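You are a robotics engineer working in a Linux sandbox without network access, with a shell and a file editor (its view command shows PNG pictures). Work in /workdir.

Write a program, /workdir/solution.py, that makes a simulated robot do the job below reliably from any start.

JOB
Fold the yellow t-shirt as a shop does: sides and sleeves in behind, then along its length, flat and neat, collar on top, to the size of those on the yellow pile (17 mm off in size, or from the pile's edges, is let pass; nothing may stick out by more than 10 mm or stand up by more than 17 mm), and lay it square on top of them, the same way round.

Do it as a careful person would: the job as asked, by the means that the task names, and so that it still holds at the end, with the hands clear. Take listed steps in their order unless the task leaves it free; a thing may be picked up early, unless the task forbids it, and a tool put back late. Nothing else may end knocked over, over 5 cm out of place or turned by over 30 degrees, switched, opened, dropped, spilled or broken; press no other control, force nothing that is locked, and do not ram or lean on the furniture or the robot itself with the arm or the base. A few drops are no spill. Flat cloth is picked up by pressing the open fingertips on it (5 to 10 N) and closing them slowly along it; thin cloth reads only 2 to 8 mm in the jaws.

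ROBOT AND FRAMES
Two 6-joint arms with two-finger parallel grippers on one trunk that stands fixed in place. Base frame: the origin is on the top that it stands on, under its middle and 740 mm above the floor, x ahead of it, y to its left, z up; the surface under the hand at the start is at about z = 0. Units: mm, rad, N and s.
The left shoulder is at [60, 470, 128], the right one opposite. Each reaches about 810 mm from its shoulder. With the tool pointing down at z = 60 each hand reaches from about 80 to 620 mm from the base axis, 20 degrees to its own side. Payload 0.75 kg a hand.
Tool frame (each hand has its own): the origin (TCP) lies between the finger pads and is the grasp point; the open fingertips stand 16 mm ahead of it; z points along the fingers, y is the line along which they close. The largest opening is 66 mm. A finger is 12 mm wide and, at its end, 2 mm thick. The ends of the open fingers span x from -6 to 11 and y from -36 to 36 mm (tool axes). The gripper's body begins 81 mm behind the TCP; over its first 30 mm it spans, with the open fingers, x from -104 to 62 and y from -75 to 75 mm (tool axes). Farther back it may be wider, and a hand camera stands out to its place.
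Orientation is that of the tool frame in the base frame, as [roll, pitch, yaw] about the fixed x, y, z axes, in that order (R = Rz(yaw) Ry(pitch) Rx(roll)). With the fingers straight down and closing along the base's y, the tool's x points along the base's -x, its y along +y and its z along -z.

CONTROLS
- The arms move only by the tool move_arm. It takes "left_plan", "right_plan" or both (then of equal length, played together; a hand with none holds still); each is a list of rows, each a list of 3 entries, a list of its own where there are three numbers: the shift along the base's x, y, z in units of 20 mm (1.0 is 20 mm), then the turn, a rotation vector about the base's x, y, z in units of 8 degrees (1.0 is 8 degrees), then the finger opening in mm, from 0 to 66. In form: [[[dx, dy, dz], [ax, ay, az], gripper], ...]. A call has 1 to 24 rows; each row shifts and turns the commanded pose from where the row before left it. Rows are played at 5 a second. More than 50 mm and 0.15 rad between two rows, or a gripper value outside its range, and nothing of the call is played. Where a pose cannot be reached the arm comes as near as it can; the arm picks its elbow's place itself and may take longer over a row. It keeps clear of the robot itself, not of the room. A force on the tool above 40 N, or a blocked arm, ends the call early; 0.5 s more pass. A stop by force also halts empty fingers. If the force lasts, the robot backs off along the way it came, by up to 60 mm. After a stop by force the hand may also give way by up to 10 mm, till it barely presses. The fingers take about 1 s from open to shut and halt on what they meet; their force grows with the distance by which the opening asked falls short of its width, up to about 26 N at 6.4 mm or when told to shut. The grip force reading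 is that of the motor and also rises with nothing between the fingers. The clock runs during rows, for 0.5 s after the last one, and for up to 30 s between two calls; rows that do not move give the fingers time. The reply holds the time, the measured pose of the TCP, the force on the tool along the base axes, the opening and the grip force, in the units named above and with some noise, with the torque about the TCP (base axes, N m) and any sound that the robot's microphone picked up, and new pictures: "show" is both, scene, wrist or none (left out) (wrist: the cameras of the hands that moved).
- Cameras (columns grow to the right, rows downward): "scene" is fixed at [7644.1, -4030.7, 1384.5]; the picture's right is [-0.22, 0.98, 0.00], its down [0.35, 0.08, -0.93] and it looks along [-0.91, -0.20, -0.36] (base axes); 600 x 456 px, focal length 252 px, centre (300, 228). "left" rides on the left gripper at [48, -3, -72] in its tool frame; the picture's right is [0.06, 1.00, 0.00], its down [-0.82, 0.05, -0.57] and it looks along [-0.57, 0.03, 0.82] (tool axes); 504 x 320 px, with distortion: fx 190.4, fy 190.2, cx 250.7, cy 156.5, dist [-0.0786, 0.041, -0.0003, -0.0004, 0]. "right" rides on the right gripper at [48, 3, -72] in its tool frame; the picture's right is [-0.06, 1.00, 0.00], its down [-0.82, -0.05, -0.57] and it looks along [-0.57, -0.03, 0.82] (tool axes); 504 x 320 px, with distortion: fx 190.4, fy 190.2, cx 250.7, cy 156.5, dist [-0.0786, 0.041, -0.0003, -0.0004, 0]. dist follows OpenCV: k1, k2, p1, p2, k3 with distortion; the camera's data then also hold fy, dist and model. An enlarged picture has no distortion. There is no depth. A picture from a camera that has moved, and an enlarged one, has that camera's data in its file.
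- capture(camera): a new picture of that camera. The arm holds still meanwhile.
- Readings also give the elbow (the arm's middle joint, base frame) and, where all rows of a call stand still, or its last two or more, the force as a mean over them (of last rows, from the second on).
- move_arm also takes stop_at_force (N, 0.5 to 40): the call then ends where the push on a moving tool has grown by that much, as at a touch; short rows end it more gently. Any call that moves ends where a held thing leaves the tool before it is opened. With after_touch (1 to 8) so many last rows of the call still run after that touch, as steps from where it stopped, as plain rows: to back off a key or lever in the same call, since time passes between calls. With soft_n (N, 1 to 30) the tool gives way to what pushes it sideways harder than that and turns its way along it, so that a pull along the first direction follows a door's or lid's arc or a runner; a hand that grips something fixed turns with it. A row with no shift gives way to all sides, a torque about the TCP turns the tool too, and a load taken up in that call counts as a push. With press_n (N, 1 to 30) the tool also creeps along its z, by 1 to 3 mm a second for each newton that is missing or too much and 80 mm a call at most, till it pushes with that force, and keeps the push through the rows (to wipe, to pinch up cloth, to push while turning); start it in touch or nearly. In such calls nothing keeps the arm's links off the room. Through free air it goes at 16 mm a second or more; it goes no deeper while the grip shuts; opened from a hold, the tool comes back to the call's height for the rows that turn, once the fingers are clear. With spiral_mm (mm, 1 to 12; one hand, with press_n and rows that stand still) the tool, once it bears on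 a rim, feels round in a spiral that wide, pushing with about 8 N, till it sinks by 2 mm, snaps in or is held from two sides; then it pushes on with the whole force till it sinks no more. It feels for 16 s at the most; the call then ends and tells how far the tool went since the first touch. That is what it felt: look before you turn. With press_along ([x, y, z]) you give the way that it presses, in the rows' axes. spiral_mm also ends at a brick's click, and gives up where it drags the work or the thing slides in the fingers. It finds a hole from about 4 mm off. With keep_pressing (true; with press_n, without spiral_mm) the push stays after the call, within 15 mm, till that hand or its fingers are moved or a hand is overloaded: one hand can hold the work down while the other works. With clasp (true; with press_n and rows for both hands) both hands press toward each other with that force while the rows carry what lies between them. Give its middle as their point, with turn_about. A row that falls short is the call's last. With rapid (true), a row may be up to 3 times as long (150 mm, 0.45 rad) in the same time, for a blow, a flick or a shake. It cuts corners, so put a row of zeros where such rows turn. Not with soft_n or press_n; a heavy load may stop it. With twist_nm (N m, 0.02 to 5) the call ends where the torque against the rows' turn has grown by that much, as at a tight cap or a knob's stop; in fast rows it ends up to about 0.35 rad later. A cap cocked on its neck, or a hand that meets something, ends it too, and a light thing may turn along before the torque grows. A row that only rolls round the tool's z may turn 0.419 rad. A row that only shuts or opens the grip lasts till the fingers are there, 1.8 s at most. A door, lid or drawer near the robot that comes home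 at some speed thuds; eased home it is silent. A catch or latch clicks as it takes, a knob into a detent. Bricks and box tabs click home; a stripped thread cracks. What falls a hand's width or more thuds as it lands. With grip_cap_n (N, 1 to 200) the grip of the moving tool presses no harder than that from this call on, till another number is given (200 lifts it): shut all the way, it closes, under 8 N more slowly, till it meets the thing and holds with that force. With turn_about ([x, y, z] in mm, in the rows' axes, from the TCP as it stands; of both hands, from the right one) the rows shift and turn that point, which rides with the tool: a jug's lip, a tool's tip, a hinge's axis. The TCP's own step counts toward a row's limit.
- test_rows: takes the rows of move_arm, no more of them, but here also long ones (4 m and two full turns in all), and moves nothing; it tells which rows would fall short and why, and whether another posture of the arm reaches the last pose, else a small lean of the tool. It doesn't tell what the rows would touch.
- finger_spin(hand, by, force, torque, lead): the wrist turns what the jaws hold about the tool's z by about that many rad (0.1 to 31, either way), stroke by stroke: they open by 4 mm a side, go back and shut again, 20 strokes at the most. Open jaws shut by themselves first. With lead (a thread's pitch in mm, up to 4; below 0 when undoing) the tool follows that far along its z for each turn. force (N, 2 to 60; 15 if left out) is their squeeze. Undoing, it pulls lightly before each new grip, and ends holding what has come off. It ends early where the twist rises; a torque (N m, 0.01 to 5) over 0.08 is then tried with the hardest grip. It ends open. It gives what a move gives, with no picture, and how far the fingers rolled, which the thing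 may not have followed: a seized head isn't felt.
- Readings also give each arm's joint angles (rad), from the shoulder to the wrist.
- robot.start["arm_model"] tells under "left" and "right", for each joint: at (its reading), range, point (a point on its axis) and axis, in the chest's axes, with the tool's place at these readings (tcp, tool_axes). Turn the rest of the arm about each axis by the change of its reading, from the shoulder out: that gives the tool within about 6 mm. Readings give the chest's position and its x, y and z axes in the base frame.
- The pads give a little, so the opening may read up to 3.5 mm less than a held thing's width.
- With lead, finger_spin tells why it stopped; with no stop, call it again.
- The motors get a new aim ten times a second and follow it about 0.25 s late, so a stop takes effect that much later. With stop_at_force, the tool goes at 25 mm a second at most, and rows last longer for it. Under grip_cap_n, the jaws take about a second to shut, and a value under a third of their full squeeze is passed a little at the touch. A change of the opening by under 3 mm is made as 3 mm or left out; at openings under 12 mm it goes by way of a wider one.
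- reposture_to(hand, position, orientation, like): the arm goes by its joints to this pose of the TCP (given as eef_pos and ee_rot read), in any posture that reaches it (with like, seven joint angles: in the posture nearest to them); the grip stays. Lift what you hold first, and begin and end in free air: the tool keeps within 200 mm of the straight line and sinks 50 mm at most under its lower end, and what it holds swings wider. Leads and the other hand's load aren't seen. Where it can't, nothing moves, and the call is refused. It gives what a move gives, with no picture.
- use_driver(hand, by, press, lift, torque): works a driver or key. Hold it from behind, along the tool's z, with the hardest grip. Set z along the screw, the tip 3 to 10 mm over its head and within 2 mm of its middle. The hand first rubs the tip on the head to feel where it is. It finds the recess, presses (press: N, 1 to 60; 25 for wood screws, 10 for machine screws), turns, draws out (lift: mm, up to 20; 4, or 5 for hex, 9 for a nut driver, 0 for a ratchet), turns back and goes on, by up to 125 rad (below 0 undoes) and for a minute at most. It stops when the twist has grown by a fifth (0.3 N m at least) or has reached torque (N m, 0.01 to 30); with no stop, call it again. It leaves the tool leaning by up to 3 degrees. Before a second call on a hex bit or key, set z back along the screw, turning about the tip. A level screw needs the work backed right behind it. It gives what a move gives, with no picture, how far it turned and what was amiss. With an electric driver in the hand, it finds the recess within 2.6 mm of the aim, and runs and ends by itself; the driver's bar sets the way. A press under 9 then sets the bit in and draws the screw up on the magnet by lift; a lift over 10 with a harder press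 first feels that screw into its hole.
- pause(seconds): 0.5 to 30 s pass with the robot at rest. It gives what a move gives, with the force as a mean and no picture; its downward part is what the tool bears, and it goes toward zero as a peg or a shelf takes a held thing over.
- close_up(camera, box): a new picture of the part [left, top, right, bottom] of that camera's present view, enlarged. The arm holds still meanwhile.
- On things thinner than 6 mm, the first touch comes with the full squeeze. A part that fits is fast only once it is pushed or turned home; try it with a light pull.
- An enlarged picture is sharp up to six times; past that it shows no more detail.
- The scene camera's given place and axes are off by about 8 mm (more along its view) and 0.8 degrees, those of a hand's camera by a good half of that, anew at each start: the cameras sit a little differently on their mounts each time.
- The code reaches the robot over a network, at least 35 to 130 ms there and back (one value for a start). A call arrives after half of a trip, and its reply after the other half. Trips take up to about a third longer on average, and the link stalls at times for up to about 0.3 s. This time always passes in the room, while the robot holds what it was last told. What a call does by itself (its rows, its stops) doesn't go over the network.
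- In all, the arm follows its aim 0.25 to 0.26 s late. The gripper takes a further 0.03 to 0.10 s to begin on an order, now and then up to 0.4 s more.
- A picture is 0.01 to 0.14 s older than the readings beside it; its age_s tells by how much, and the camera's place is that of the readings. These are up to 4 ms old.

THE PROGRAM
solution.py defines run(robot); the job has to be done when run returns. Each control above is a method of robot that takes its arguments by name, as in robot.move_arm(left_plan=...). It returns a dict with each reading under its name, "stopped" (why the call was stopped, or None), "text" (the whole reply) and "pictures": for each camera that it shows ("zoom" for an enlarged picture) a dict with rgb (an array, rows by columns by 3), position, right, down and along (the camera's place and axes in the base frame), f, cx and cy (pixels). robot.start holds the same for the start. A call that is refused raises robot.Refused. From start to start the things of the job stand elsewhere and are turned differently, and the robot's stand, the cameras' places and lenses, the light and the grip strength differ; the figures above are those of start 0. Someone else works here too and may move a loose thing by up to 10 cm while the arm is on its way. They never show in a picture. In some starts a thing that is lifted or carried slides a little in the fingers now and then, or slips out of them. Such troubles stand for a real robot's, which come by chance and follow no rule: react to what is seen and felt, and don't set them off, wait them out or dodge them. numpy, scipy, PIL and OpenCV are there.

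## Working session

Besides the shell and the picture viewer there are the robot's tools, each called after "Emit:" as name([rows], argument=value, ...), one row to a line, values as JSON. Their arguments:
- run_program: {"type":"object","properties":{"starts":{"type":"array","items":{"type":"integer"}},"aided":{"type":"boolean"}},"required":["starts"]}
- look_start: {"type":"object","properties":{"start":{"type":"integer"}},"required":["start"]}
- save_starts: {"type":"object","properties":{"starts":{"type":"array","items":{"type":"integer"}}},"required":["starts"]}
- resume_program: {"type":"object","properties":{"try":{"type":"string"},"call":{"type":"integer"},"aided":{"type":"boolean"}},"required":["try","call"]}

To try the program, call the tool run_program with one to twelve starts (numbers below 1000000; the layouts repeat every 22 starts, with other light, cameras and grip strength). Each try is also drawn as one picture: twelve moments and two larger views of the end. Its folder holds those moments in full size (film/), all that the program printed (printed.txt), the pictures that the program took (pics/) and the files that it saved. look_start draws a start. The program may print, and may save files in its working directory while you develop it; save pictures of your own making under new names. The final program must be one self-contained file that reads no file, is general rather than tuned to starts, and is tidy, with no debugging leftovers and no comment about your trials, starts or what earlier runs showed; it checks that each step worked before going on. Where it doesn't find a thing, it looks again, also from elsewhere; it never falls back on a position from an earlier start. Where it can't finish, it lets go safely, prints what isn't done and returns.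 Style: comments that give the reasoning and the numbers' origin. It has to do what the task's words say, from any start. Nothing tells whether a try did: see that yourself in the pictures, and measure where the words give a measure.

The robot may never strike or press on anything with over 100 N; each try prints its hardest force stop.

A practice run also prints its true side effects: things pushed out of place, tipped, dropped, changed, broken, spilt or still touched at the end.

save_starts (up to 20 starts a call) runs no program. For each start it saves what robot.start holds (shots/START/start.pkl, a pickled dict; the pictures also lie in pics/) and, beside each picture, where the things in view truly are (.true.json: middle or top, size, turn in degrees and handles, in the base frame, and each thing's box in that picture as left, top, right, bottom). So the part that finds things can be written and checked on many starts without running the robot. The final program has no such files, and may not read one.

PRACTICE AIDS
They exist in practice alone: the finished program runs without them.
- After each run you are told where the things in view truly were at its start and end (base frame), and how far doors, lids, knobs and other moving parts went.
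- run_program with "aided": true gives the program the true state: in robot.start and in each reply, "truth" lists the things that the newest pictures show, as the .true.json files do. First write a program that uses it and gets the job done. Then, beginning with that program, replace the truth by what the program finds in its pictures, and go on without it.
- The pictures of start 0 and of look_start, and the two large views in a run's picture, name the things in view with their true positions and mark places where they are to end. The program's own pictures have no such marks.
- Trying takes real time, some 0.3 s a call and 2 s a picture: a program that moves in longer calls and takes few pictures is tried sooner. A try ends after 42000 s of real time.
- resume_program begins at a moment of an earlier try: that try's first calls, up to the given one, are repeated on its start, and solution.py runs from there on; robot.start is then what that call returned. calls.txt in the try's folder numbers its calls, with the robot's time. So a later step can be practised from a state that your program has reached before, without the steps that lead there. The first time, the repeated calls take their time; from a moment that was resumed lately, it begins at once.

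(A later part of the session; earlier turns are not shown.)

```bash
cd /workdir/dev && cat p7_fold.py; cat p8_stack.py
```

```text
# ---------------------------------------------------------------------------
# Folding a shirt that lies spread and face down.
# ---------------------------------------------------------------------------
BITE = 19.      # of the cloth's edge, that the fingers take to turn a side in
# Half of the narrow shirt's width at each station.  The shoulders are kept narrower, as they spread while the
# packet hangs, and the tail more so, as it has to stay hidden behind them.
PROFILE = PACKET[1] / 2 - np.interp(STATIONS, (100, 190, 260, 390), (7, 3, 3, 12))


def middle_line(shape, yoke):
    """The yoke's frame, turned half way towards the middle of the tail so that both flaps get wide enough."""
    tail = (STATIONS > 280) & (STATIONS < 390)
    one, two = reaches(shape, yoke)[:, tail]
    return Frame(yoke.origin, yoke.angle + 0.6 * np.median((one - two) / 2 / STATIONS[tail]))


def chest_line(shape, frame):
    """The frame that runs midway between the two sides of the narrow shirt's upper half."""
    stations = frame.local(shape.outline)[:, 0].min() + np.arange(50., 200, 10)
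    one, two = reaches(shape, frame, stations)
    slope, offset = np.polyfit(stations, (one - two) / 2, 1)
    return Frame(frame.world((0, offset)), frame.angle + slope)


class Turn:
    """One hand's turning in of a side, by the outermost cloth of its sleeve or of its hem.

    `flat` is the shirt as it lay spread, `shape` as it lies now.
    """

    def __init__(self, arms, hand, flat, shape, frame, sign, part):
        self.arms, self.hand, self.frame, self.sign = arms, hand, frame, sign
        self.outward = sign * frame.axes[1]
        points = shape.plan.xy[shape.depth > 9]
        points = points[shape.inside(points + BITE * self.outward) > 0]
        u, out = (frame.local(points) * (1, sign)).T
        # The outer finger needs room beyond the edge; next to the pile, cloth from farther in has to do.
        crowded = np.max([arms.skyline(points + (BITE + gap) * self.outward) for gap in (16, 32)], axis=0) > 40
        astray = 0.012 * (u - 150) ** 2 if part == "sleeve" else 0.003 * (u - LENGTH) ** 2
        best = np.argmax(out - astray - 200 * crowded)
        self.grip = Grip(arms, hand, points[best] + BITE * self.outward, -self.outward, BITE)
        if part == "sleeve":
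            self.mirror, self.pull = 85, -3
        else:
            # The sleeve has drawn the hem's corner up and inwards.  Pulled back, it makes the flap's edge taut.
            lost = reaches(flat, frame)[int(sign < 0), -5:-2].mean() - BITE - out[best]
            self.mirror, self.pull = 79 - np.clip(lost, 0, 34) / 2, np.clip(ends(flat, frame, 0, 60)[1] - 12 - u[best], 0, 45)

    def way(self):
        """The pinched point goes in an arc to its mirror image in the line where the fold is to be."""
        spot = self.grip.spot
        u, out = self.frame.local(spot) * (1, self.sign)
        shift = np.array([self.pull, -max(2 * (out - self.mirror), 20)])
        height = 12 - 0.38 * shift[1]
        self.note = (self.hand, self.sign, round(u), round(out), round(out + shift[1]))  # DEV
        return [aloft(self.arms, self.hand, self.frame.world(((u, out) + share * shift) * (1, self.sign)), z, spot[3],
                      (1 - share) * spot[4:] + share * rad(12) * self.outward)[0]
                for share, z in ((0.2, 0.8 * height), (0.65, height), (1, 13))]

    def postures(self):
        return [posture(self.hand, spot) for spot in [self.grip.start()] + self.way()]


def turn_in(arms, flat, shape, frame, needs):
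    """Turns in the first of the needed (side, part), and another with the other hand if the two keep apart.

    Returns those that were held to the end.
    """
    turns = {h: Turn(arms, h, flat, shape, frame, *needs[0]) for h in HANDS}
    first = min(HANDS, key=lambda h: turns[h].grip.cost + 0.002 * np.linalg.norm(turns[h].grip.spot[:3] - SHOULDER[h]))
    if turns[first].grip.cost > HOPELESS:
        raise Trouble("a side of the shirt is out of reach")
    turns, jobs, second = {first: turns[first]}, {first: needs[0]}, other(first)
    sign, part = needs[0]
    if part == "sleeve" and needs[1:2] == [(-sign, "hem")]:
        turn = Turn(arms, second, flat, shape, frame, *needs[1])
        if turn.grip.cost < 6 and all(arm_gap({first: a, second: b}) > 55
                                      for a, b in zip(turns[first].postures(), turn.postures())):
            turns[second], jobs[second] = turn, needs[1]
    if second not in turns:
        stand_back(arms, second)
    held = take(arms, {h: t.grip for h, t in turns.items()}, 7)
    if held:
        ways, move = {h: turns[h].way() for h in held}, Move(arms, held)
        NOTE("  turn", [turns[h].note for h in held])  # DEV
        for k in range(3):
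            move.to({h: way[k] for h, way in ways.items()}, step=30)
        move.play()
    done = [jobs[h] for h in held if holding(arms, [h])]
    let_go(arms, turns, 28, {h: -t.outward * 14 * (h in held) for h, t in turns.items()})
    return done


def smooth_in(arms, frame, sign, u, reach, bulge):
    """Rolls a flap farther in by stroking it: the fold follows by two thirds of the stroke, and springs back 6 mm."""
    outward = sign * frame.axes[1]
    point = frame.world((u, sign * (reach - 18)))
    options = {h: landing(arms, h, point, 4, frame.angle, lean=-rad(10) * outward) for h in HANDS}
    hand = min(HANDS, key=lambda h: options[h][1])
    spot, stroke = options[hand][0], -outward * min(1.5 * (bulge + 6), 44)
    NOTE("  smooth", hand, sign, u, round(reach), round(np.linalg.norm(stroke)))  # DEV
    stand_back(arms, other(hand))
    stand_off(arms, {hand: spot})
    Move(arms, [hand]).to({hand: shifted(spot, z=35)}, 24).play(learn=1)
    pressed = pressing(hand, shifted(spot, z=-3), 0, beyond=0)
    move = Move(arms, [hand]).to({hand: pressed}, 14).to({hand: shifted(pressed, stroke)}, 11).to()
    move.to({hand: shifted(spot, stroke, 100)}).play()


def even_out(table, shirt, frame):
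    """Strokes the narrow shirt's sides in where they bulge.  Returns it and its frame."""
    stroked = []
    for _ in range(6):
        room = reaches(shirt, frame)
        # The shirt may lie in a slight bend.  That is allowed for only in part, which keeps the collar in the middle.
        bend = np.polyval(np.polyfit(STATIONS[:-3], (room[0] - room[1])[:-3] / 2, 2), STATIONS)
        bulges = room - np.outer((0.7, -0.7), bend) - PROFILE
        side = bulges.max(1).argmax()
        NOTE("room", *room[:, ::3].round().astype(int), bulges.max(1).round())  # DEV
        if bulges.max() < 5:
            break
        STAGE("smooth")  # DEV
        near = np.abs(STATIONS - STATIONS[bulges[side].argmax()]) < 65
        u = np.clip(STATIONS[near & (bulges[side] > bulges.max() - 3)].mean(), 66, 388)    # both fingers on the flap
        under = np.abs(STATIONS - u) < 35
        more = 4 * sum(side == s and abs(u - place) < 50 for s, place in stroked)     # where it has sprung back before
        smooth_in(table.arms, frame, 1 - 2 * side, u, room[side][under].mean(), bulges[side][under].mean() + more)
        stroked.append((side, u))
        shirt = table.find_shirt(frame.shirt_spots(110, False), 7)
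    return shirt, chest_line(shirt, frame)


def fold_sides(table, flat, yoke):
    """Turns both sides and sleeves in over the back.  Returns the narrow shirt and its frame."""
    arms, shirt, frame = table.arms, flat, middle_line(flat, yoke)
    needs = [(sign, part) for part in ("sleeve", "hem") for sign in (-1, 1)]
    for _ in range(12):
        STAGE("side")  # DEV
        done = turn_in(arms, flat, shirt, frame, needs)
        needs = [need for need in needs if need not in done]
        if not needs: FAKE(table, frame, "strip")  # DEV
        shirt = table.find_shirt(frame.shirt_spots(160 if needs else 120, bool(needs)), 7)
        room = reaches(shirt, frame)
        NOTE("room", frame.origin, round(math.degrees(frame.angle), 1), *room[:, ::3].round().astype(int))  # DEV
        # What has flopped back by more than strokes can mend is turned again.
        needs = needs or [(sign, "sleeve" if STATIONS[side.argmax()] < 280 else "hem")
                          for sign, side in zip((1, -1), room - PROFILE) if side.max() > 35]
        if not needs:
            break
    else:
        raise Trouble("the sides would not stay turned in")
    return even_out(table, shirt, frame)


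class End:
    """The far end of the narrow shirt or of the packet, to be held near its two corners.

    `held` is each grip's (u, v) in the frame in which the cloth lies.
    """

    def __init__(self, arms, shape, frame, bite):
        self.arms, self.frame, self.bite, self.grips = arms, frame, bite, {}
        last = ends(shape, frame, 0, 60)[1]
        room = reaches(shape, frame, np.array([last - bite]))[:, 0]
        self.inset = np.clip(room.mean() - 66, 20, 28)
        places = {h: sign * (room[int(sign < 0)] - self.inset) for h, sign in sides_of(frame).items()}
        self.held = {h: np.array([ends(shape, frame, v)[1] - bite, v]) for h, v in places.items()}

    def take(self, height, least, thick):
        """Pinches both corners and lifts them a little.  Where a hand holds less than the least thickness, both let go.

        Only upright fingers pinch surely, and the grippers are too bulky to stand upright side by side,
        so the first one leans out of the way before the second one comes.
        """
        arms, ahead, beside = self.arms, self.frame.axes[0], None
        points = {h: self.frame.world(uv) for h, uv in self.held.items()}
        for hand in farther_first(points)[::-1]:
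            across = -sides_of(self.frame)[hand] * self.frame.axes[1]
            grip = self.grips[hand] = Grip(arms, hand, points[hand] + self.bite * ahead, -ahead, self.bite, thick,
                                           rad(8), rad(20), beside, self.inset * across)
            NOTE("grip", hand, grip.spot, grip.cost)  # DEV
            if beside is None:
                stand_back(arms, other(hand))
            if not take(arms, {hand: grip}, height, 23 + 2 * height) or arms.width(hand) < least:
                break
            if beside is None:
                spot = aloft(arms, hand, grip.spot[:2] + 6 * across, 11, grip.spot[3], rad(40) * across, depth=HELD)[0]
                Move(arms, [hand]).to({hand: spot}).play()
                beside = posture(hand, spot)
        else:
            Move(arms, HANDS).to(self.spots(points, 35)[0]).play()
            NOTE("lifted", [arms.width(h) for h in HANDS])  # DEV
            if min(map(arms.width, HANDS)) > least:
                return True
            Move(arms, HANDS).to(self.spots(points, 12)[0]).play()
        let_go(arms, self.grips, self.bite + 8, dict.fromkeys(self.grips, 16 * ahead))
        return False

    def spots(self, points, z, lean=(0., 0.), turn=0., depth=HELD):
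        """The spots that have the held cloth over these points, and their strain."""
        spots, cost = both_aloft(self.arms, points, z, {h: g.spot[3] + turn for h, g in self.grips.items()},
                                 {h: inward + lean for h, inward in inward_leans(points).items()}, depth)
        NOTE("   way", round(z), round(cost, 1), {h: forward(h, posture(h, s))[1][:, 2] for h, s in spots.items()})  # DEV
        return spots, cost


def fold_length(table, shirt, frame):
    """Folds the narrow shirt's tail up over its back and sleeves.  Returns the packet and its frame."""
    arms, ahead = table.arms, frame.axes[0]
    for attempt in range(5):
        STAGE("length")  # DEV
        # Each of the four layers reads 0.8 mm.  Their ends may be staggered, and then fewer have to do.
        hem = End(arms, shirt, frame, 30 + 3 * attempt)
        if hem.take(6, max(2.1 - 0.3 * attempt, 1.2), 4.5):
            break
        shirt = table.find_shirt(frame.shirt_spots(110, False), 7)
    else:
        raise Trouble("the hem could not be pinched")
    collar = frame.local(shirt.outline)[:, 0].min()
    line = collar + PACKET[0] - 8      # the packet gets that much longer from hanging and being patted
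    middle = sum(hem.held.values())[1] / 2

    def way(share, z):
        points = {h: frame.world((u + share * 2 * (line - u), v - share * middle)) for h, (u, v) in hem.held.items()}
        return hem.spots(points, z, share * rad(12) * ahead)[0]

    Move(arms, HANDS).to(way(0.25, 105), 40).to(way(0.52, 160), 40).to(way(0.88, 60), 40).play(learn=1)
    Move(arms, HANDS).to(way(1, 24), 30).play()
    NOTE("held at end", [arms.width(h) for h in HANDS], hem.held, collar)  # DEV
    let_go(arms, HANDS, hem.bite + 10, dict.fromkeys(HANDS, -20 * ahead))
    FAKE(table, frame, "packet")  # DEV
    packet = table.find_shirt(frame.area((collar - 10, line + 10), (-110, 110)), 14)
    return packet, chest_line(packet, frame)


# ---------------------------------------------------------------------------
# Laying the folded shirt on the pile.
# ---------------------------------------------------------------------------
LEEWAY, JUT = 17., 10.    # what the job lets pass: in size and from the pile's edges, and for a bit that sticks out


def check_packet(packet, frame, spare):
    """The u of the packet's two ends, if it keeps the job's limits with some millimetres to spare."""
    collar, fold = np.percentile(frame.local(packet.points)[:, 0], [0.1, 99.5])
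    room = reaches(packet, frame, np.arange(collar + 35, fold - 15, 10))
    size = np.array([fold - collar, np.percentile(room, 75, axis=1).sum()]) + (10, 6)     # it grows so much by being laid
    NOTE("packet", frame.origin, round(frame.angle, 2), round(fold - collar), size.round(), (room.max(1) - np.median(room, axis=1)).round(), room.sum(0)[::4].round())  # DEV
    jut = (room.max(1) - np.percentile(room, 75, axis=1)).max()
    if max(np.abs(size - PACKET).max() - LEEWAY, jut - JUT) > -spare:
        raise Trouble(f"the shirt has folded up untidily or to the wrong size, {size[0]:.0f} by {size[1]:.0f} mm")
    return collar, fold


def stack(table, packet, frame, spare):
    """Lays the packet, which lies chest down, on the pile with its chest up.

    It is lifted by its fold till it hangs, let down beyond the pile's collar end and drawn back over the pile.
    """
    arms = table.arms
    for attempt in range(4):
        collar, last = check_packet(packet, frame, spare)
        table.find_pile()
        KEEP("bare", _KEEP["piles"][-1]); KEEP("bare_T", TRUTH(arms, "folded yellow t-shirt")); NOTE("true pile", _KEEP["bare_T"]); STAGE("stack")  # DEV
        fold = End(arms, packet, frame, 32)
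        if fold.take(13, 5.6 - 0.3 * attempt, 5):      # seven of the eight layers
            break
        packet = table.find_shirt(frame.area((-10, 240), (-110, 110)), 14)
        frame = chest_line(packet, frame)
    else:
        raise Trouble("the folded shirt could not be picked up")
    pile, top = table.pile, table.pile.top
    pile = Frame(pile.world(V.get("off", (0, 0))[:2]), pile.angle + rad(V.pop("off", (0, 0, 0))[2]))  # DEV
    middle, grip = (collar + last) / 2, sum(fold.held.values())[0] / 2
    NOTE("grips", fold.held, collar, last)  # DEV
    # Where the packet would lie if it were swung over, about the line through the two grips.
    here = Frame(frame.world((2 * grip - middle, 0)), frame.angle)
    between = Frame((here.origin + pile.origin) / 2, here.angle + wrap(pile.angle - here.angle) / 2)

    def spots(place, ahead, z, pitch):
        points = {h: place.world((middle - grip + ahead, v)) for h, (_, v) in fold.held.items()}
        # The thick cloth leaves the fingers straight and only then bends, as if they were 19 mm longer.
        depth = place.axes.T @ np.diag([-19, HELD]) @ place.axes
        return fold.spots(points, z, rad(pitch) * place.axes[0], wrap(place.angle - frame.angle), depth)

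    def go(steps, size, **options):
        if not holding(arms, HANDS):
            trail(arms, frame)
            raise Trouble("the folded shirt has slipped from the fingers")
        move = Move(arms, HANDS)
        for step in steps:
            move.to(spots(*step)[0], size)
        move.play(**options)
        arms.view("right"); t = TRUTH(arms); NOTE("hang", t and pile.local(np.array([t["neck"], t["centre"]])).round().tolist(), t and t["neck"][2], [arms.width(h) for h in HANDS], [np.r_[pile.local(arms.tip(h)), arms.tip(h)[2]].round().tolist() for h in HANDS])  # DEV

    hang = grip - collar + 8
    high, low = hang + top + 20, hang + 25
    far = next((a for a in hang + np.arange(22, -30, -8) if spots(pile, a, low, 10)[1] < 6), hang - 30)
    go([(here, -0.25 * hang, 0.68 * hang, -12), (here, -0.3 * hang, high, 0), (between, 0.6 * hang, high, 0),
        (pile, far - 15, high, 10), (pile, far, low, 10)], 36, learn=0.7)
    go([(pile, 0.65 * hang, hang + 3, 15), (pile, 0.48 * hang, (hang + top + 83) / 2, 20), (pile, 0.3 * hang, top + 80, 25),
        (pile, 29, top + 45, 20)], 26, learn=1)
    go([(pile, 3, top + 24, 15), (pile, 3, top + 16, 15)], 16)
    let_go(arms, HANDS, fold.bite + 10, dict.fromkeys(HANDS, -20 * pile.axes[0]))
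    stand_back(arms, *HANDS)


class Lie:
    """How the packet lies on the pile, in the pile's frame."""

    def __init__(self, table):
        pile, views = table.pile, table.overlook()
        patches = cloth_patches(Plan(pile.origin, 190, 1.5), views, pile.top + 10)
        LAID(table, views)  # DEV
        if not patches or patches[0].inside(pile.spots(-35, (2, 2))).min() < 0 or len(patches[0].printed()) < PRINT / 2:
            raise Trouble("the shirt does not lie on the pile with its chest up")
        shape = patches[0]
        self.ink = pile.local(shape.printed()).mean(0)
        # A collar that hangs over the pile's end looks short, but the print's middle is always 120 mm from its tips.
        self.ends = np.array([np.mean([ends(shape, pile, v)[0] for v in range(-54, 55, 18)]),
                              max(np.mean([ends(shape, pile, v, 35)[1] for v in (-45, 45)]), self.ink[0] + 115)])
        self.stations = np.linspace(self.ends[0] + 30, self.ends[1] - 50, 7)
        seen = reaches(shape, pile, self.stations)
        seen += 0.3 * np.maximum(seen - PACKET[1] / 2 - 3, 0)      # so does a side that hangs over
        # From here the pile's own outline seems to reach out 85 mm; the packet's side may lie farther in than that.
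        self.sides = np.where(seen < 88, np.minimum(seen, PACKET[1] - 4 - seen[::-1]), seen)
        self.skew = np.poly1d(np.polyfit(self.stations, (self.sides[0] - self.sides[1]) / 2, 1))
        # A sleeve or a corner that sticks out shows as a step in a side, within 15 mm along it.
        close = reaches(shape, pile, np.arange(self.ends[0] + 25, self.ink[0] + 92, 3))
        self.size = np.array([np.ptp(self.ends) + 4, close.sum(0).max()])     # the ends are means, a little short
        self.jut = np.abs(close[:, 5:] - close[:, :-5]).max()
        NOTE("lies", self.ends.round(), *seen[:, ::2].round().astype(int), self.ink.round(), self.skew([-85, 75]).round(), self.size.round(), round(self.jut))  # DEV

    def worst(self):
        """By how much the worst measure passes its limit (below 0 if all are kept), and that measure in words."""
        off = max(np.abs(np.abs(self.ends) + 2 - PACKET[0] / 2).max(), np.abs(self.sides.max(1) - PACKET[1] / 2).max())
        size = np.abs(self.size - PACKET).max()
        return max((off - LEEWAY, f"lies {off:.0f} mm from an edge of the pile"), (size - LEEWAY, f"is {size:.0f} mm off in size"),
                   (self.jut - JUT, f"has a bit that sticks out by {self.jut:.0f} mm"))

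    def remedy(self):
        """The edge to pinch, the way in from it and the way to draw it, to undo the greatest error; None if it is small.

        A side that is drawn near one end turns the packet about its other end.
        """
        along = self.ends.mean() + 2
        end, u = max((-85, -62), (75, 52), key=lambda pair: abs(self.skew(pair[0])))
        if along > max(9, abs(self.skew(end))):
            return np.array([max(self.ends[0], self.ends[1] - PACKET[0]), self.skew(-100)]), np.array([1, 0]), np.array([-along, 0])
        if abs(self.skew(end)) < 12 and along > -12:     # drawing at a side also widens the packet a little
            return None
        sign = -np.sign(self.skew(end))
        edge = np.array([u, sign * np.interp(u, self.stations, self.sides[int(sign < 0)])])
        lengthwise = np.sign(u) * max(np.sign(u) * (60 * sign * self.skew[1] - along), -9)     # more would buckle it
        return edge, np.array([0, -sign]), np.array([lengthwise, -self.skew(u)])


def tug(table, edge, inward, way):
    """Pinches the packet's edge on the pile, lifts it a little and draws it along.  All is given in the pile's frame.

    The pile holds the cloth too fast for it to be pushed, and a pinch of only the upper layers would just shear it.
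    """
    arms, pile = table.arms, table.pile
    # The second try is nearer to the side's middle, in case the tail ends short.
    first, second = pile.world([edge, (edge + (edge @ inward) * inward) / 2])
    inward, way = inward @ pile.axes, way @ pile.axes
    for edge, bite, least in ((first, 30, 4.8), (second, 37, 3.4)):
        grips = {h: Grip(arms, h, edge, inward, bite, 6, rad(8), rad(30), level=pile.top) for h in HANDS}
        hand = min(HANDS, key=lambda h: grips[h].cost + 2 * (h != nearer(edge)))
        grip = grips[hand]
        STAGE("shift"); NOTE("lies tug", hand, pile.local(edge).round(), (way @ pile.axes.T).round(), round(grip.cost, 1))  # DEV
        if grip.cost > HOPELESS:
            return False
        stand_back(arms, other(hand))
        stand_off(arms, {hand: grip.start()})
        pinch(arms, {hand: grip.start()}, grip.opening, {hand: grip.stage}, 49, 7)
        spot, full = shifted(grip.spot, arms.tip(hand)[:2] - grip.spot[:2], 12), arms.width(hand) > least
        move = Move(arms, [hand]).to({hand: spot}, 14)
        if full:
            move.to({hand: shifted(spot, z=12)}).to({hand: shifted(spot, way, 12)}, 8).to().to({hand: shifted(spot, way)}, 10)
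        move.play()
        let_go(arms, [hand], bite + 10, {hand: -20 * inward})
        if full:
            return True
    return False


def pat(table):
    """Presses the air out of the packet on the pile, from the sleeves, which bulge most, to the fold."""
    arms, pile, hand = table.arms, table.pile, nearer(table.pile.origin)
    STAGE("pat")  # DEV
    first = landing(arms, hand, pile.origin, pile.top + 10, pile.angle + math.pi / 2, rad(20))[0]
    places = [(u, v * (-1) ** k) for k, u in enumerate((52, 10, -36, -82)) for v in (42, -42)]
    spots = [aloft(arms, hand, pile.world(place), first[2], first[3])[0] for place in places]
    stand_back(arms, other(hand))
    stand_off(arms, {hand: spots[0]})
    move = Move(arms, [hand])
    for spot in spots:
        above = {hand: shifted(spot, z=45)}
        move.to(above, grip=50).to().to({hand: spot}, 16).to({hand: pressing(hand, spot, 2, 50)}).to().to(above, 25)
    move.to({hand: shifted(spots[-1], z=120)}).play()


def square_up(table, spare):
    """Draws the packet square with the pile where that is needed, pats it flat and checks the outcome."""
    for _ in range(3):
        remedy = Lie(table).remedy()
        if remedy is None or not tug(table, *remedy):
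            break
    pat(table)
    excess, measure = Lie(table).worst()
    if excess > -max(spare, 0):
        raise Trouble(f"the folded shirt {measure}")


# ---------------------------------------------------------------------------
# The whole job.
# ---------------------------------------------------------------------------
def fold_and_stack(table):
    """Goes through all the steps, and begins again from the start where one has failed."""
    # The measuring is good to about 2 mm, which the first rounds keep in hand; the last one stacks what it has got.
    spares = (2, 1, 0, -10)
    for attempt, spare in enumerate(spares):
        try:
            shirt, yoke = spread(table, unfold(table) if attempt else table.find_shirt(table.heap, 10))
            shirt, yoke = UPSET(table, shirt, yoke)  # DEV
            strip, frame = fold_sides(table, shirt, yoke)
            packet, frame = fold_length(table, strip, frame)
            FAIL("packet")  # DEV
            stack(table, packet, frame, spare)
            square_up(table, spare)
            FAIL("pile")  # DEV
            return
        except (Trouble, table.arms.robot.Refused) as trouble:
            NOTE("TROUBLE", trouble)  # DEV
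            if attempt == len(spares) - 1:
                raise
            print(f"Beginning again: {trouble}.")
            set_down(table.arms)


def run(robot):
    arms = Arms(robot)
    try:
        table = Table(arms, survey(arms))
        PICK(table.pile)  # DEV
        fold_and_stack(table)
        print("The shirt is folded and lies on the pile.")
    except (Trouble, robot.Refused) as trouble:
        print(f"The shirt is not folded and on the pile: {trouble}.")
    except Exception: import traceback; NOTE("CRASH", traceback.format_exc()); print("crash")  # DEV
    finally:
        DUMP()  # DEV
        with contextlib.suppress(Trouble, robot.Refused):
            set_down(arms)
            stand_back(arms, *HANDS)
```

```bash
cd /workdir/dev && grep -n -B14 "NO CLEAR" ../runs/039_start401/log.txt | cut -c1-420; grep -n "packet\|^room\|smooth " ../runs/039_start406/log.txt | cut -c1-250; cat t40.py
```

```text
60-#95 t=90.0 wall=691 rapid |r n=6 [ 254.3 -215.   260.6] e=[ 5. -0.  6.] w=65.8 Fz=6.4
61-#97 t=91.1 wall=693 rapid |r n=2 [ 225.7 -216.9  245.7] e=[ 1. -2.  3.] w=65.8 Fz=-4.6
62-#99 t=92.1 wall=695 rapid |r n=2 [ 200.  -216.3  244.5] e=[ 2. -2.  7.] w=65.8 Fz=4.6
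63-pile [ 198.23 -212.33] -33.5 [217.65 177.17] score 1.31 miss 1.2 62.099999999999994
64-work place (np.float64(6.4), array([160., 220.]), -21)
65-#101 t=96.0 wall=702 rapid |l n=6 [295.5 267.4 416.1] e=[ 1. -3.  0.] w=65.5 Fz=-13.5 |r n=6 [329.4 -71.6 312.1] e=[ 1. -1.  4.] w=65.8 Fz=-13.6
66-#112 t=98.2 wall=710 rapid |l n=4 [236.4 322.8 326. ] e=[-1.  1.  4.] w=65.5 Fz=9.9 |r n=4 [450.7 -94.9 228.7] e=[ 2. -2.  0.] w=65.8 Fz=1.6
67-#120 t=100.7 wall=716 rapid |l n=7 [410.  232.  392.8] e=[ 2. -2.  3.] w=65.5 Fz=-21.5 |r n=7 [238.7 -23.9 312.3] e=[-1. -0.  4.] w=65.8 Fz=3.9
68-seen 1 hang heap=True end=-1 area 95839 centre [309.48 153.3 ] open 0.65 top 40.0 [[474.0, 256.0, 2.0], [405.0, 30.0, 2.0], [197.0, 14.0, 19.0], [258.0, 335.0, 1.0]] [245.0, 120.0, 6.0]
69-flaw 2.9440833333333334 1.8795846 [143.37 174.71] [0. 0.] 18
70-doubts 1.45 0.76 1 100
71-hold 1 -94 {'left': array([253.06, 333.39]), 'right': array([469.06, 264.39])} {'right': np.float64(282.8294655228708), 'left': np.float64(0.45853819068466417)}
72-hold -1 -111 {'left': array([130.06,  36.39]), 'right': array([419.56,  31.89])} {'right': np.float64(2.7248416814076317), 'left': np.float64(1.2265326564834382)}
73-===== hang heap=False end=-1 call 129
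74:NO CLEAR ROUTE {'left': array([-0.74,  0.23,  0.67,  0.31,  1.96,  2.44]), 'right': array([1.06, 0.3 , 0.88, 0.28, 1.69, 2.38])} {'right': array([ 1.2 ,  0.89,  0.66, -0.52,  1.5 , -1.72]), 'left': array([-1.41,  0.31,  1.52,  0.  ,  1.31, -1.47])}
149:room [127.96 195.73] -17.5 [139 193 200 196 189 157 156 156 155 154 154 153 154] [ 86  84  83  81  81  80  78  87 107 128 148 150 109]
168:room [127.96 195.73] -17.5 [ 82  82  82  81  80  80  82  86  88 100 124 151 152] [86 85 84 84 84 85 84 83 81 79 75 68 63]
184:room [127.96 195.73] -17.5 [80 80 81 80 79 79 80 82 84 84 84 84 84] [86 86 85 83 84 85 84 83 83 82 77 73 69]
185:room [80 80 81 80 79 79 80 82 84 84 84 84 84] [86 86 85 83 84 85 84 83 83 82 77 73 69] [-2. -3.]
221:packet [128.01 195.89] -0.32 224 [234. 171.] [2. 2.] [166. 165. 163. 159. 160.]
464:room [124.98 192.06] -19.7 [141 189 202 201 196 158 159 160 161 163 165 165 163] [ 82  86  84  83  81  82  81  91 107 123 136 147 139]
482:room [124.98 192.06] -19.7 [ 85  84  87  85  85  87  89  91  94  97 115 136 143] [87 92 90 89 87 86 85 83 81 79 78 74 70]
498:room [124.98 192.06] -19.7 [90 90 90 88 86 88 88 88 87 86 84 80 80] [84 91 89 88 86 85 85 85 85 84 81 77 75]
499:room [90 90 90 88 86 88 88 88 87 86 84 80 80] [84 91 89 88 86 85 85 85 85 84 81 77 75] [2. 4.]
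535:packet [123.81 188.72] -0.32 219 [229. 185.] [1. 1.] [175. 178. 177. 176. 179.]
# t40.py RUN s[:a:b],s... [cols] [cell]: the 'seen' list as plan pictures
from off import *
R=sys.argv[1]; ims=[];lab=[]; cols=int(sys.argv[3]) if len(sys.argv)>3 else 8; cell=float(sys.argv[4]) if len(sys.argv)>4 else 2.5
def enh(m,k=1.0,s=16):
    g=m[...,:2].mean(2); return m*(1+k*(g-cv2.GaussianBlur(g,(0,0),s))/np.maximum(g,30))[...,None]
for a in sys.argv[2].split(','):
    s,*r=a.split(':'); L,K=load(f'{R}_start{s}'); S=list(enumerate(K['seen']))
    if len(r)==2: S=S[int(r[0] or 0):int(r[1] or 999)]
    elif len(r)==1: S=[S[int(i)] for i in r[0].split('+')]
    for i,e in S:
        o=e['outline']; c=(o.max(0)+o.min(0))/2
        P=Plan(c,np.array([285,255]) if cell>1.2 else np.array([255,190]) if cell>.9 else np.array([160,150]),cell)
        im=marks(grid(enh(P.mosaic(e['views'],e['z'])[0],1,20/cell)*.95,P,200),P,e['T'])
        for p in o[::2]: cv2.circle(im,px(P,p),0,(0,120,0))
        ims.append(im); lab.append(f"{s}.{i} {e['stage'].replace('hang heap=','')} c{e['call']}")
    if '-r' in sys.argv:
        while len(ims)%cols: ims.append(np.zeros((2,2,3))); lab.append('')
save('/tmp/a.png',tile(ims,cols,lab))
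```

```bash
cd /workdir/dev && grep -n "=====\|doubts\|^hold\|^flaw\|stretch\|^rest\|pinched\|work place" ../runs/039_start400/log.txt | cut -c1-200 | head -150; python3 t40.py 039 400 6 300
```

```text
34:work place (np.float64(30.3), array([110., 180.]), -9)
35:doubts 1.85 2.42 1 59
36:hold -1 -86 {'left': array([-59.5, 177. ]), 'right': array([132.5, 135. ])} {'right': np.float64(0.9950353890085453), 'left': np.float64(2.88409279447871)}
37:===== hang heap=True end=-1 call 77
41:pinched {'right': ([129.1, 133.9, 6.6], 2.3, 1.0), 'left': ([-60.0, 176.8, 6.1], 5.5, 1.0)}
53:stretch [1.65 2.33 0.63 1.62 2.6  1.64 0.41 4.44 6.85] [342.98 336.13]
54:rest [45. -0.] 332.1328141566101 -84
63:work place (np.float64(30.8), array([110., 200.]), -13)
68:flaw 3.089733333333333 2.0508611 [313.24 112.31] [0. 0.] 50
69:doubts 1.58 0.76 1 12
70:hold 1 -12 {'left': array([410.9 , 305.52]), 'right': array([407.9 ,  83.52])} {'right': np.float64(0.5872953320554241), 'left': np.float64(0.7250351951430238)}
71:===== hang heap=False end=1 call 122
75:pinched {'right': ([403.9, 85.8, 3.2], 5.5, 2.0), 'left': ([411.7, 304.5, 1.6], 7.0, -0.2)}
83:stretch [1.62 3.17 3.98 6.49 8.97] [283.52 274.54]
84:rest [403.   0.] 270.54298575182 -12
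93:flaw 2.250183333333333 2.0923712 [167.42 128.48] [48.54  0.  ] 0
94:doubts 1.62 1.04 1 4
95:hold -1 -16 {'left': array([145.4 , 128.52]), 'right': array([152.9 ,   2.52])} {'right': np.float64(0.7199159872544028), 'left': np.float64(1.155931292998959)}
96:===== hang heap=False end=-1 call 156
100:pinched {'right': ([154.8, 2.5, 3.5], 6.2, 1.7), 'left': ([142.7, 130.0, 7.3], 2.0, 0.7)}
110:stretch [ 1.3  -0.13  0.72  0.96  1.66  4.6   0.  ] [216.6 216.6]
120:flaw 6.1803333333333335 2.0063791 [107.61 281.72] [0. 0.] 0
121:doubts 1.55 1.62 1 88
122:hold -1 -86 {'left': array([194.9 , 250.02]), 'right': array([539.9 , 146.52])} {'right': np.float64(35.25888587558496), 'left': np.float64(1.95384709215398)}
123:hold -1 94 {'left': array([539.9 , 146.52]), 'right': array([194.9 , 250.02])} {'right': np.float64(3.90812352729787), 'left': np.float64(0.6442972936548717)}
124:===== hang heap=True end=-1 call 192
130:pinched {'right': ([198.7, 248.2, 7.6], 2.0, 1.5), 'left': ([540.5, 148.9, 1.9], 6.6, 1.3)}
140:stretch [ 1.37  0.05  0.02 -1.15  0.86  2.34  6.62] [440.05 433.43]
141:rest [ 45. -25.] 429.42774709018374 93
149:flaw 4.777083333333334 1.6762129 [ 85.56 118.27] [35.98 65.53] 0
150:doubts 1.3 1.21 1 -173
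151:hold 1 14 {'left': array([314.9 , 329.52]), 'right': array([128.9 , -34.98])} {'right': np.float64(0.7224854779192947), 'left': np.float64(0.6453670503763439)}
152:===== hang heap=False end=1 call 235
156:pinched {'right': ([131.5, -32.0, 3.5], 7.8, -0.5), 'left': ([314.6, 330.0, 1.1], 4.3, 0.7)}
162:stretch [ 1.   -0.76 -0.09] [443.68 443.77]
163:rest [403.   0.] 439.77045443266275 14
175:flaw 3.324333333333333 2.0701272 [255.64 209.75] [0. 0.] 33
176:doubts 1.6 1.25 1 125
177:hold -1 -10 {'left': array([285.4 , 240.02]), 'right': array([279.4 , 100.52])} {'right': np.float64(0.050976741702306316), 'left': np.float64(1.1206249371742636)}
178:===== hang heap=False end=-1 call 282
183:pinched {'right': ([282.2, 101.1, 5.3], 6.2, 0.5), 'left': ([284.5, 239.5, 2.7], 5.9, 0.7)}
197:flaw 3.208083333333333 2.0391543 [287.4  107.27] [184.   0.] 13
198:doubts 1.58 1.34 1 123
199:hold -1 -10 {'left': array([279.4 , 235.52]), 'right': array([271.9 ,  79.52])} {'right': np.float64(0.03738971048372291), 'left': np.float64(1.1900110210720607)}
200:===== hang heap=False end=-1 call 323
204:pinched {'right': ([273.6, 78.4, 3.9], 2.0, 0.6), 'left': ([281.6, 233.7, 3.0], 3.1, 0.6)}
228:stretch [ 1.86  1.26  1.65  1.34  1.09  1.33  0.87 -0.32  0.3   1.22  0.38  1.46  3.35  0.28  2.67  3.08  4.61  3.72  5.54  5.58  5.94] [427.29 421.35]
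229:rest [45.  0.] 417.3523956367416 -10
238:flaw 2.5056333333333334 1.4741031 [227.87 237.7 ] [35.61  6.23] 0
239:doubts 1.14 1.9 1 65
240:hold 1 -78 {'left': array([247.4 , 292.02]), 'right': array([458.9 , 196.02])} {'right': np.float64(38.48777429375335), 'left': np.float64(1.3804625490113924)}
241:hold -1 -15 {'left': array([ 98.9 , 254.52]), 'right': array([109.4 , -22.98])} {'right': np.float64(0.9658682227562142), 'left': np.float64(0.21594022171958932)}
242:===== hang heap=False end=-1 call 377
246:pinched {'right': ([110.2, -21.0, 3.4], 6.6, 0.7), 'left': ([98.5, 253.2, 1.9], 6.6, 0.6)}
255:stretch [2.42 0.93 1.48 4.29 6.37 7.47] [354.93 347.45]
256:rest [45.  0.] 343.4539868488113 -15
264:flaw 2.3512833333333334 1.3915923 [196.14 247.88] [52.59 68.84] 0
265:doubts 1.08 1.54 1 -170
266:hold 1 43 {'left': array([505.4 , 151.02]), 'right': array([257.9 , -16.98])} {'left': np.float64(1.366818915455887), 'right': np.float64(0.2606922271705887)}
267:===== hang heap=False end=1 call 412
274:pinched {'left': ([505.4, 153.2, 0.2], 3.1, 1.7), 'right': ([260.0, -17.8, 0.9], 7.0, 0.5)}
284:flaw 2.3947833333333333 1.300456 [201.72 237.83] [69.55 54.02] 0
285:doubts 1.0 1.51 1 -169
286:hold 1 28 {'left': array([502.4 , 152.52]), 'right': array([388.4 ,  17.52])} {'right': np.float64(0.34207251645952264), 'left': np.float64(0.7641394441414214)}
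287:===== hang heap=False end=1 call 442
293:pinched {'right': ([385.5, 19.7, 3.2], 5.5, 0.4), 'left': ([500.3, 151.9, 2.6], 6.2, 1.9)}
300:stretch [1.37 1.33 4.53 9.89] [224.28 214.4 ]
301:rest [403.   0.] 210.39697971838623 26
310:flaw 2.707533333333333 1.4043381 [169.68 206.76] [92.59  8.14] 0
311:doubts 1.09 1.54 1 2
312:hold -1 25 {'left': array([206.9 , 289.02]), 'right': array([104.9 , 158.52])} {'right': np.float64(0.27348186479696457), 'left': np.float64(0.8809688760432852)}
313:===== hang heap=False end=-1 call 477
318:pinched {'right': ([108.5, 156.3, 3.9], 0.0, 1.1), 'left': ([210.3, 289.1, 4.3], 6.2, 1.2)}
327:flaw 2.6064333333333334 1.3912528 [169.9  204.46] [94.33 15.78] 0
328:doubts 1.08 1.51 1 2
329:hold -1 28 {'left': array([215.9 , 295.02]), 'right': array([ 98.9 , 158.52])} {'right': np.float64(0.3088850120109464), 'left': np.float64(0.6607549348988024)}
330:===== hang heap=False end=-1 call 505
336:pinched {'right': ([102.6, 156.5, 3.8], 5.5, 1.2), 'left': ([214.5, 294.5, 2.8], 5.9, 1.5)}
344:stretch [-1.19 -0.3   1.69  4.79  6.86] [240.36 233.5 ]
345:rest [45.  0.] 229.4992764883458 26
354:flaw 1.2925833333333334 1.4225954 [270.04 128.56] [133.21  96.58] 0
355:doubts 1.1 1.43 1 -173
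356:hold 1 -25 {'left': array([482.9 , 314.52]), 'right': array([521.9 , 143.52])} {'right': np.float64(33.64744583012766), 'left': np.float64(0.5116950695330924)}
357:hold -1 -74 {'left': array([128.9 , 106.02]), 'right': array([416.9 , -48.48])} {'right': np.float64(0.6435605161588656), 'left': np.float64(1.2247148429465289)}
358:===== hang heap=False end=-1 call 543
362:pinched {'right': ([417.7, -48.2, 1.9], 3.5, 1.2), 'left': ([128.7, 103.8, 3.7], 3.1, 2.0)}
370:stretch [-0.13 -0.    2.86  5.56  8.46] [385.42 376.95]
371:rest [45.  0.] 372.9548442255845 -73
380:flaw 1.3821333333333334 1.513261 [206.98 217.8 ] [95.83 73.19] 0
381:doubts 1.17 1.42 1 118
382:hold 1 56 {'left': array([493.4 ,  59.52]), 'right': array([230.9 , -40.98])} {'left': np.float64(1.8501103187454906), 'right': np.float64(1.9313959408820243)}
383:===== hang heap=False end=1 call 575
388:pinched {'left': ([492.1, 60.5, 7.3], 3.1, 2.0), 'right': ([233.6, -41.2, -0.6], 2.3, 2.4)}
399:stretch [ 2.81  1.38  4.55  2.81  3.32  3.55  5.51 14.95] [376.52 361.58]
400:rest [403.   0.] 357.57559459362426 56
408:flaw 2.3286333333333333 2.0507803 [190.33 105.95] [45.41 29.26] 0
409:doubts 1.58 0.7 1 156
410:hold 1 -65 {'left': array([290.9 , 320.52]), 'right': array([542.9 , 125.52])} {'right': np.float64(60.62531891568365), 'left': np.float64(0.6170815528958488)}
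411:hold -1 -70 {'left': array([131.9 , 136.02]), 'right': array([439.4 , -57.48])} {'right': np.float64(1.1243291274742575), 'left': np.float64(0.7171249435282261)}
412:===== hang heap=False end=-1 call 612
416:pinched {'right': ([438.5, -58.2, 0.7], 6.2, 1.4), 'left': ([132.5, 137.9, -1.8], 5.5, 4.4)}
425:stretch [ 0.91 -0.25  1.2   3.87  5.24  7.86] [435.01 427.15]
426:rest [75.  0.] 423.14847875810335 -70
434:flaw 1.6012833333333334 1.7636824 [321.79 115.11] [0. 0.] 0
435:doubts 1.36 0.49 1 78
436:hold 1 -81 {'left': array([202.4 , 346.02]), 'right': array([446.9 , 250.02])} {'right': np.float64(277.0194985473598), 'left': np.float64(0.6881625529321046)}
437:hold -1 -97 {'left': array([137.9 , -31.98]), 'right': array([355.4 , -52.98])} {'right': np.float64(1.3478872731284137), 'left': np.float64(2.644352980879333)}
438:===== hang heap=False end=-1 call 644
442:pinched {'right': ([355.6, -51.2, -0.5], 5.1, 1.8), 'left': ([140.5, -30.1, 0.0], 6.6, 3.3)}
450:stretch [0.88 3.34 6.45 9.83] [261.88 252.05]
451:rest [45.  0.] 248.0522214125485 -96
460:flaw 1.3315833333333333 1.4917905 [217.87 118.46] [125.21  63.2 ] 0
461:doubts 1.15 0.69 1 -10
462:hold 1 9 {'left': array([542.9 , 215.52]), 'right': array([443.9 , -28.98])} {'right': np.float64(0.1746183010742842), 'left': np.float64(0.8667251682923263)}
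463:===== hang heap=False end=1 call 678
469:pinched {'right': ([442.1, -28.5, 2.1], 5.5, 1.5), 'left': ([542.0, 214.5, -1.2], 0.0, 3.3)}
478:flaw 1.2355833333333333 1.7274389 [210.23 133.94] [125.26  73.88] 0
479:doubts 1.33 0.65 1 -8
480:hold 1 8 {'left': array([536.9 , 214.02]), 'right': array([443.9 , -34.98])} {'right': np.float64(0.050943194223602384), 'left': np.float64(0.8344593445954045)}
481:===== hang heap=False end=1 call 707
487:pinched {'right': ([439.6, -35.7, 0.7], 3.9, 1.6), 'left': ([535.9, 213.7, -0.8], 5.9, 2.6)}
489:rest [403.   0.] 270.80067720004024 8
498:flaw 1.1634333333333333 0.9347445 [203.25 143.4 ] [109.21 112.73] 0
499:doubts 0.72 0.95 1 2
500:hold -1 -22 {'left': array([140.9 , 194.52]), 'right': array([169.4 ,  20.52])} {'right': np.float64(0.14567908078695388), 'left': np.float64(0.6209863240135828)}
501:===== hang heap=False end=-1 call 737
505:pinched {'right': ([171.2, 21.3, 3.6], 6.6, 2.0), 'left': ([140.6, 194.5, 3.8], 2.3, 2.2)}
513:stretch [0.55 1.21 2.06 6.21 7.57] [241.75 234.18]
514:rest [45.  0.] 230.18420103718813 -22
523:flaw 1.7109333333333334 1.8583232 [217.7  127.63] [166.51  74.73] 0
524:doubts 1.44 1.21 1 -25
525:hold 1 23 {'left': array([553.4 , 172.02]), 'right': array([421.4 , -15.48])} {'right': np.float64(0.1892693732708909), 'left': np.float64(0.6784522239449856)}
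526:===== hang heap=False end=1 call 772
532:pinched {'right': ([420.3, -14.8, 1.7], 0.0, 1.9), 'left': ([550.3, 173.5, -0.3], 0.0, 2.2)}
541:flaw 1.6504833333333333 1.7959472 [218.29 131.35] [168.62  75.48] 0
542:doubts 1.39 1.14 1 -26
543:hold 1 23 {'left': array([556.4 , 175.02]), 'right': array([419.9 , -18.48])} {'left': np.float64(0.6613957818307048), 'right': np.float64(0.18595442686910657)}
544:===== hang heap=False end=1 call 802
550:pinched {'left': ([552.9, 176.5, 0.1], 0.0, 2.0), 'right': ([417.0, -20.5, -0.0], 5.9, 1.7)}
559:flaw 1.5675333333333332 1.7390547 [220.56 129.72] [168.27  60.13] 0
560:doubts 1.34 1.09 1 -25
561:hold 1 22 {'left': array([556.4 , 176.52]), 'right': array([419.9 , -21.48])} {'left': np.float64(0.6542032476800379), 'right': np.float64(0.17121235734485896)}
562:===== hang heap=False end=1 call 831
568:pinched {'left': ([555.0, 178.6, 0.0], 3.1, 2.1), 'right': ([417.0, -21.0, 1.6], 2.7, 1.7)}
577:stretch [ 1.54 -0.41  1.85  2.81  4.67  8.37] [312.85 304.48]
578:rest [403.   0.] 300.48014334570297 21
586:flaw 1.7451333333333334 1.642993 [197.51 158.55] [100.24  91.27] 0
588:work place (np.float64(30.8), array([110., 200.]), -13)
593:===== unfold call 892
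598:pinched {'left': ([167.8, 171.4, 1.2], 7.4, 2.1)}
```

```bash
cd /workdir/dev && python3 t40.py 039 400 6 2.0
```

```text
(no output)
```

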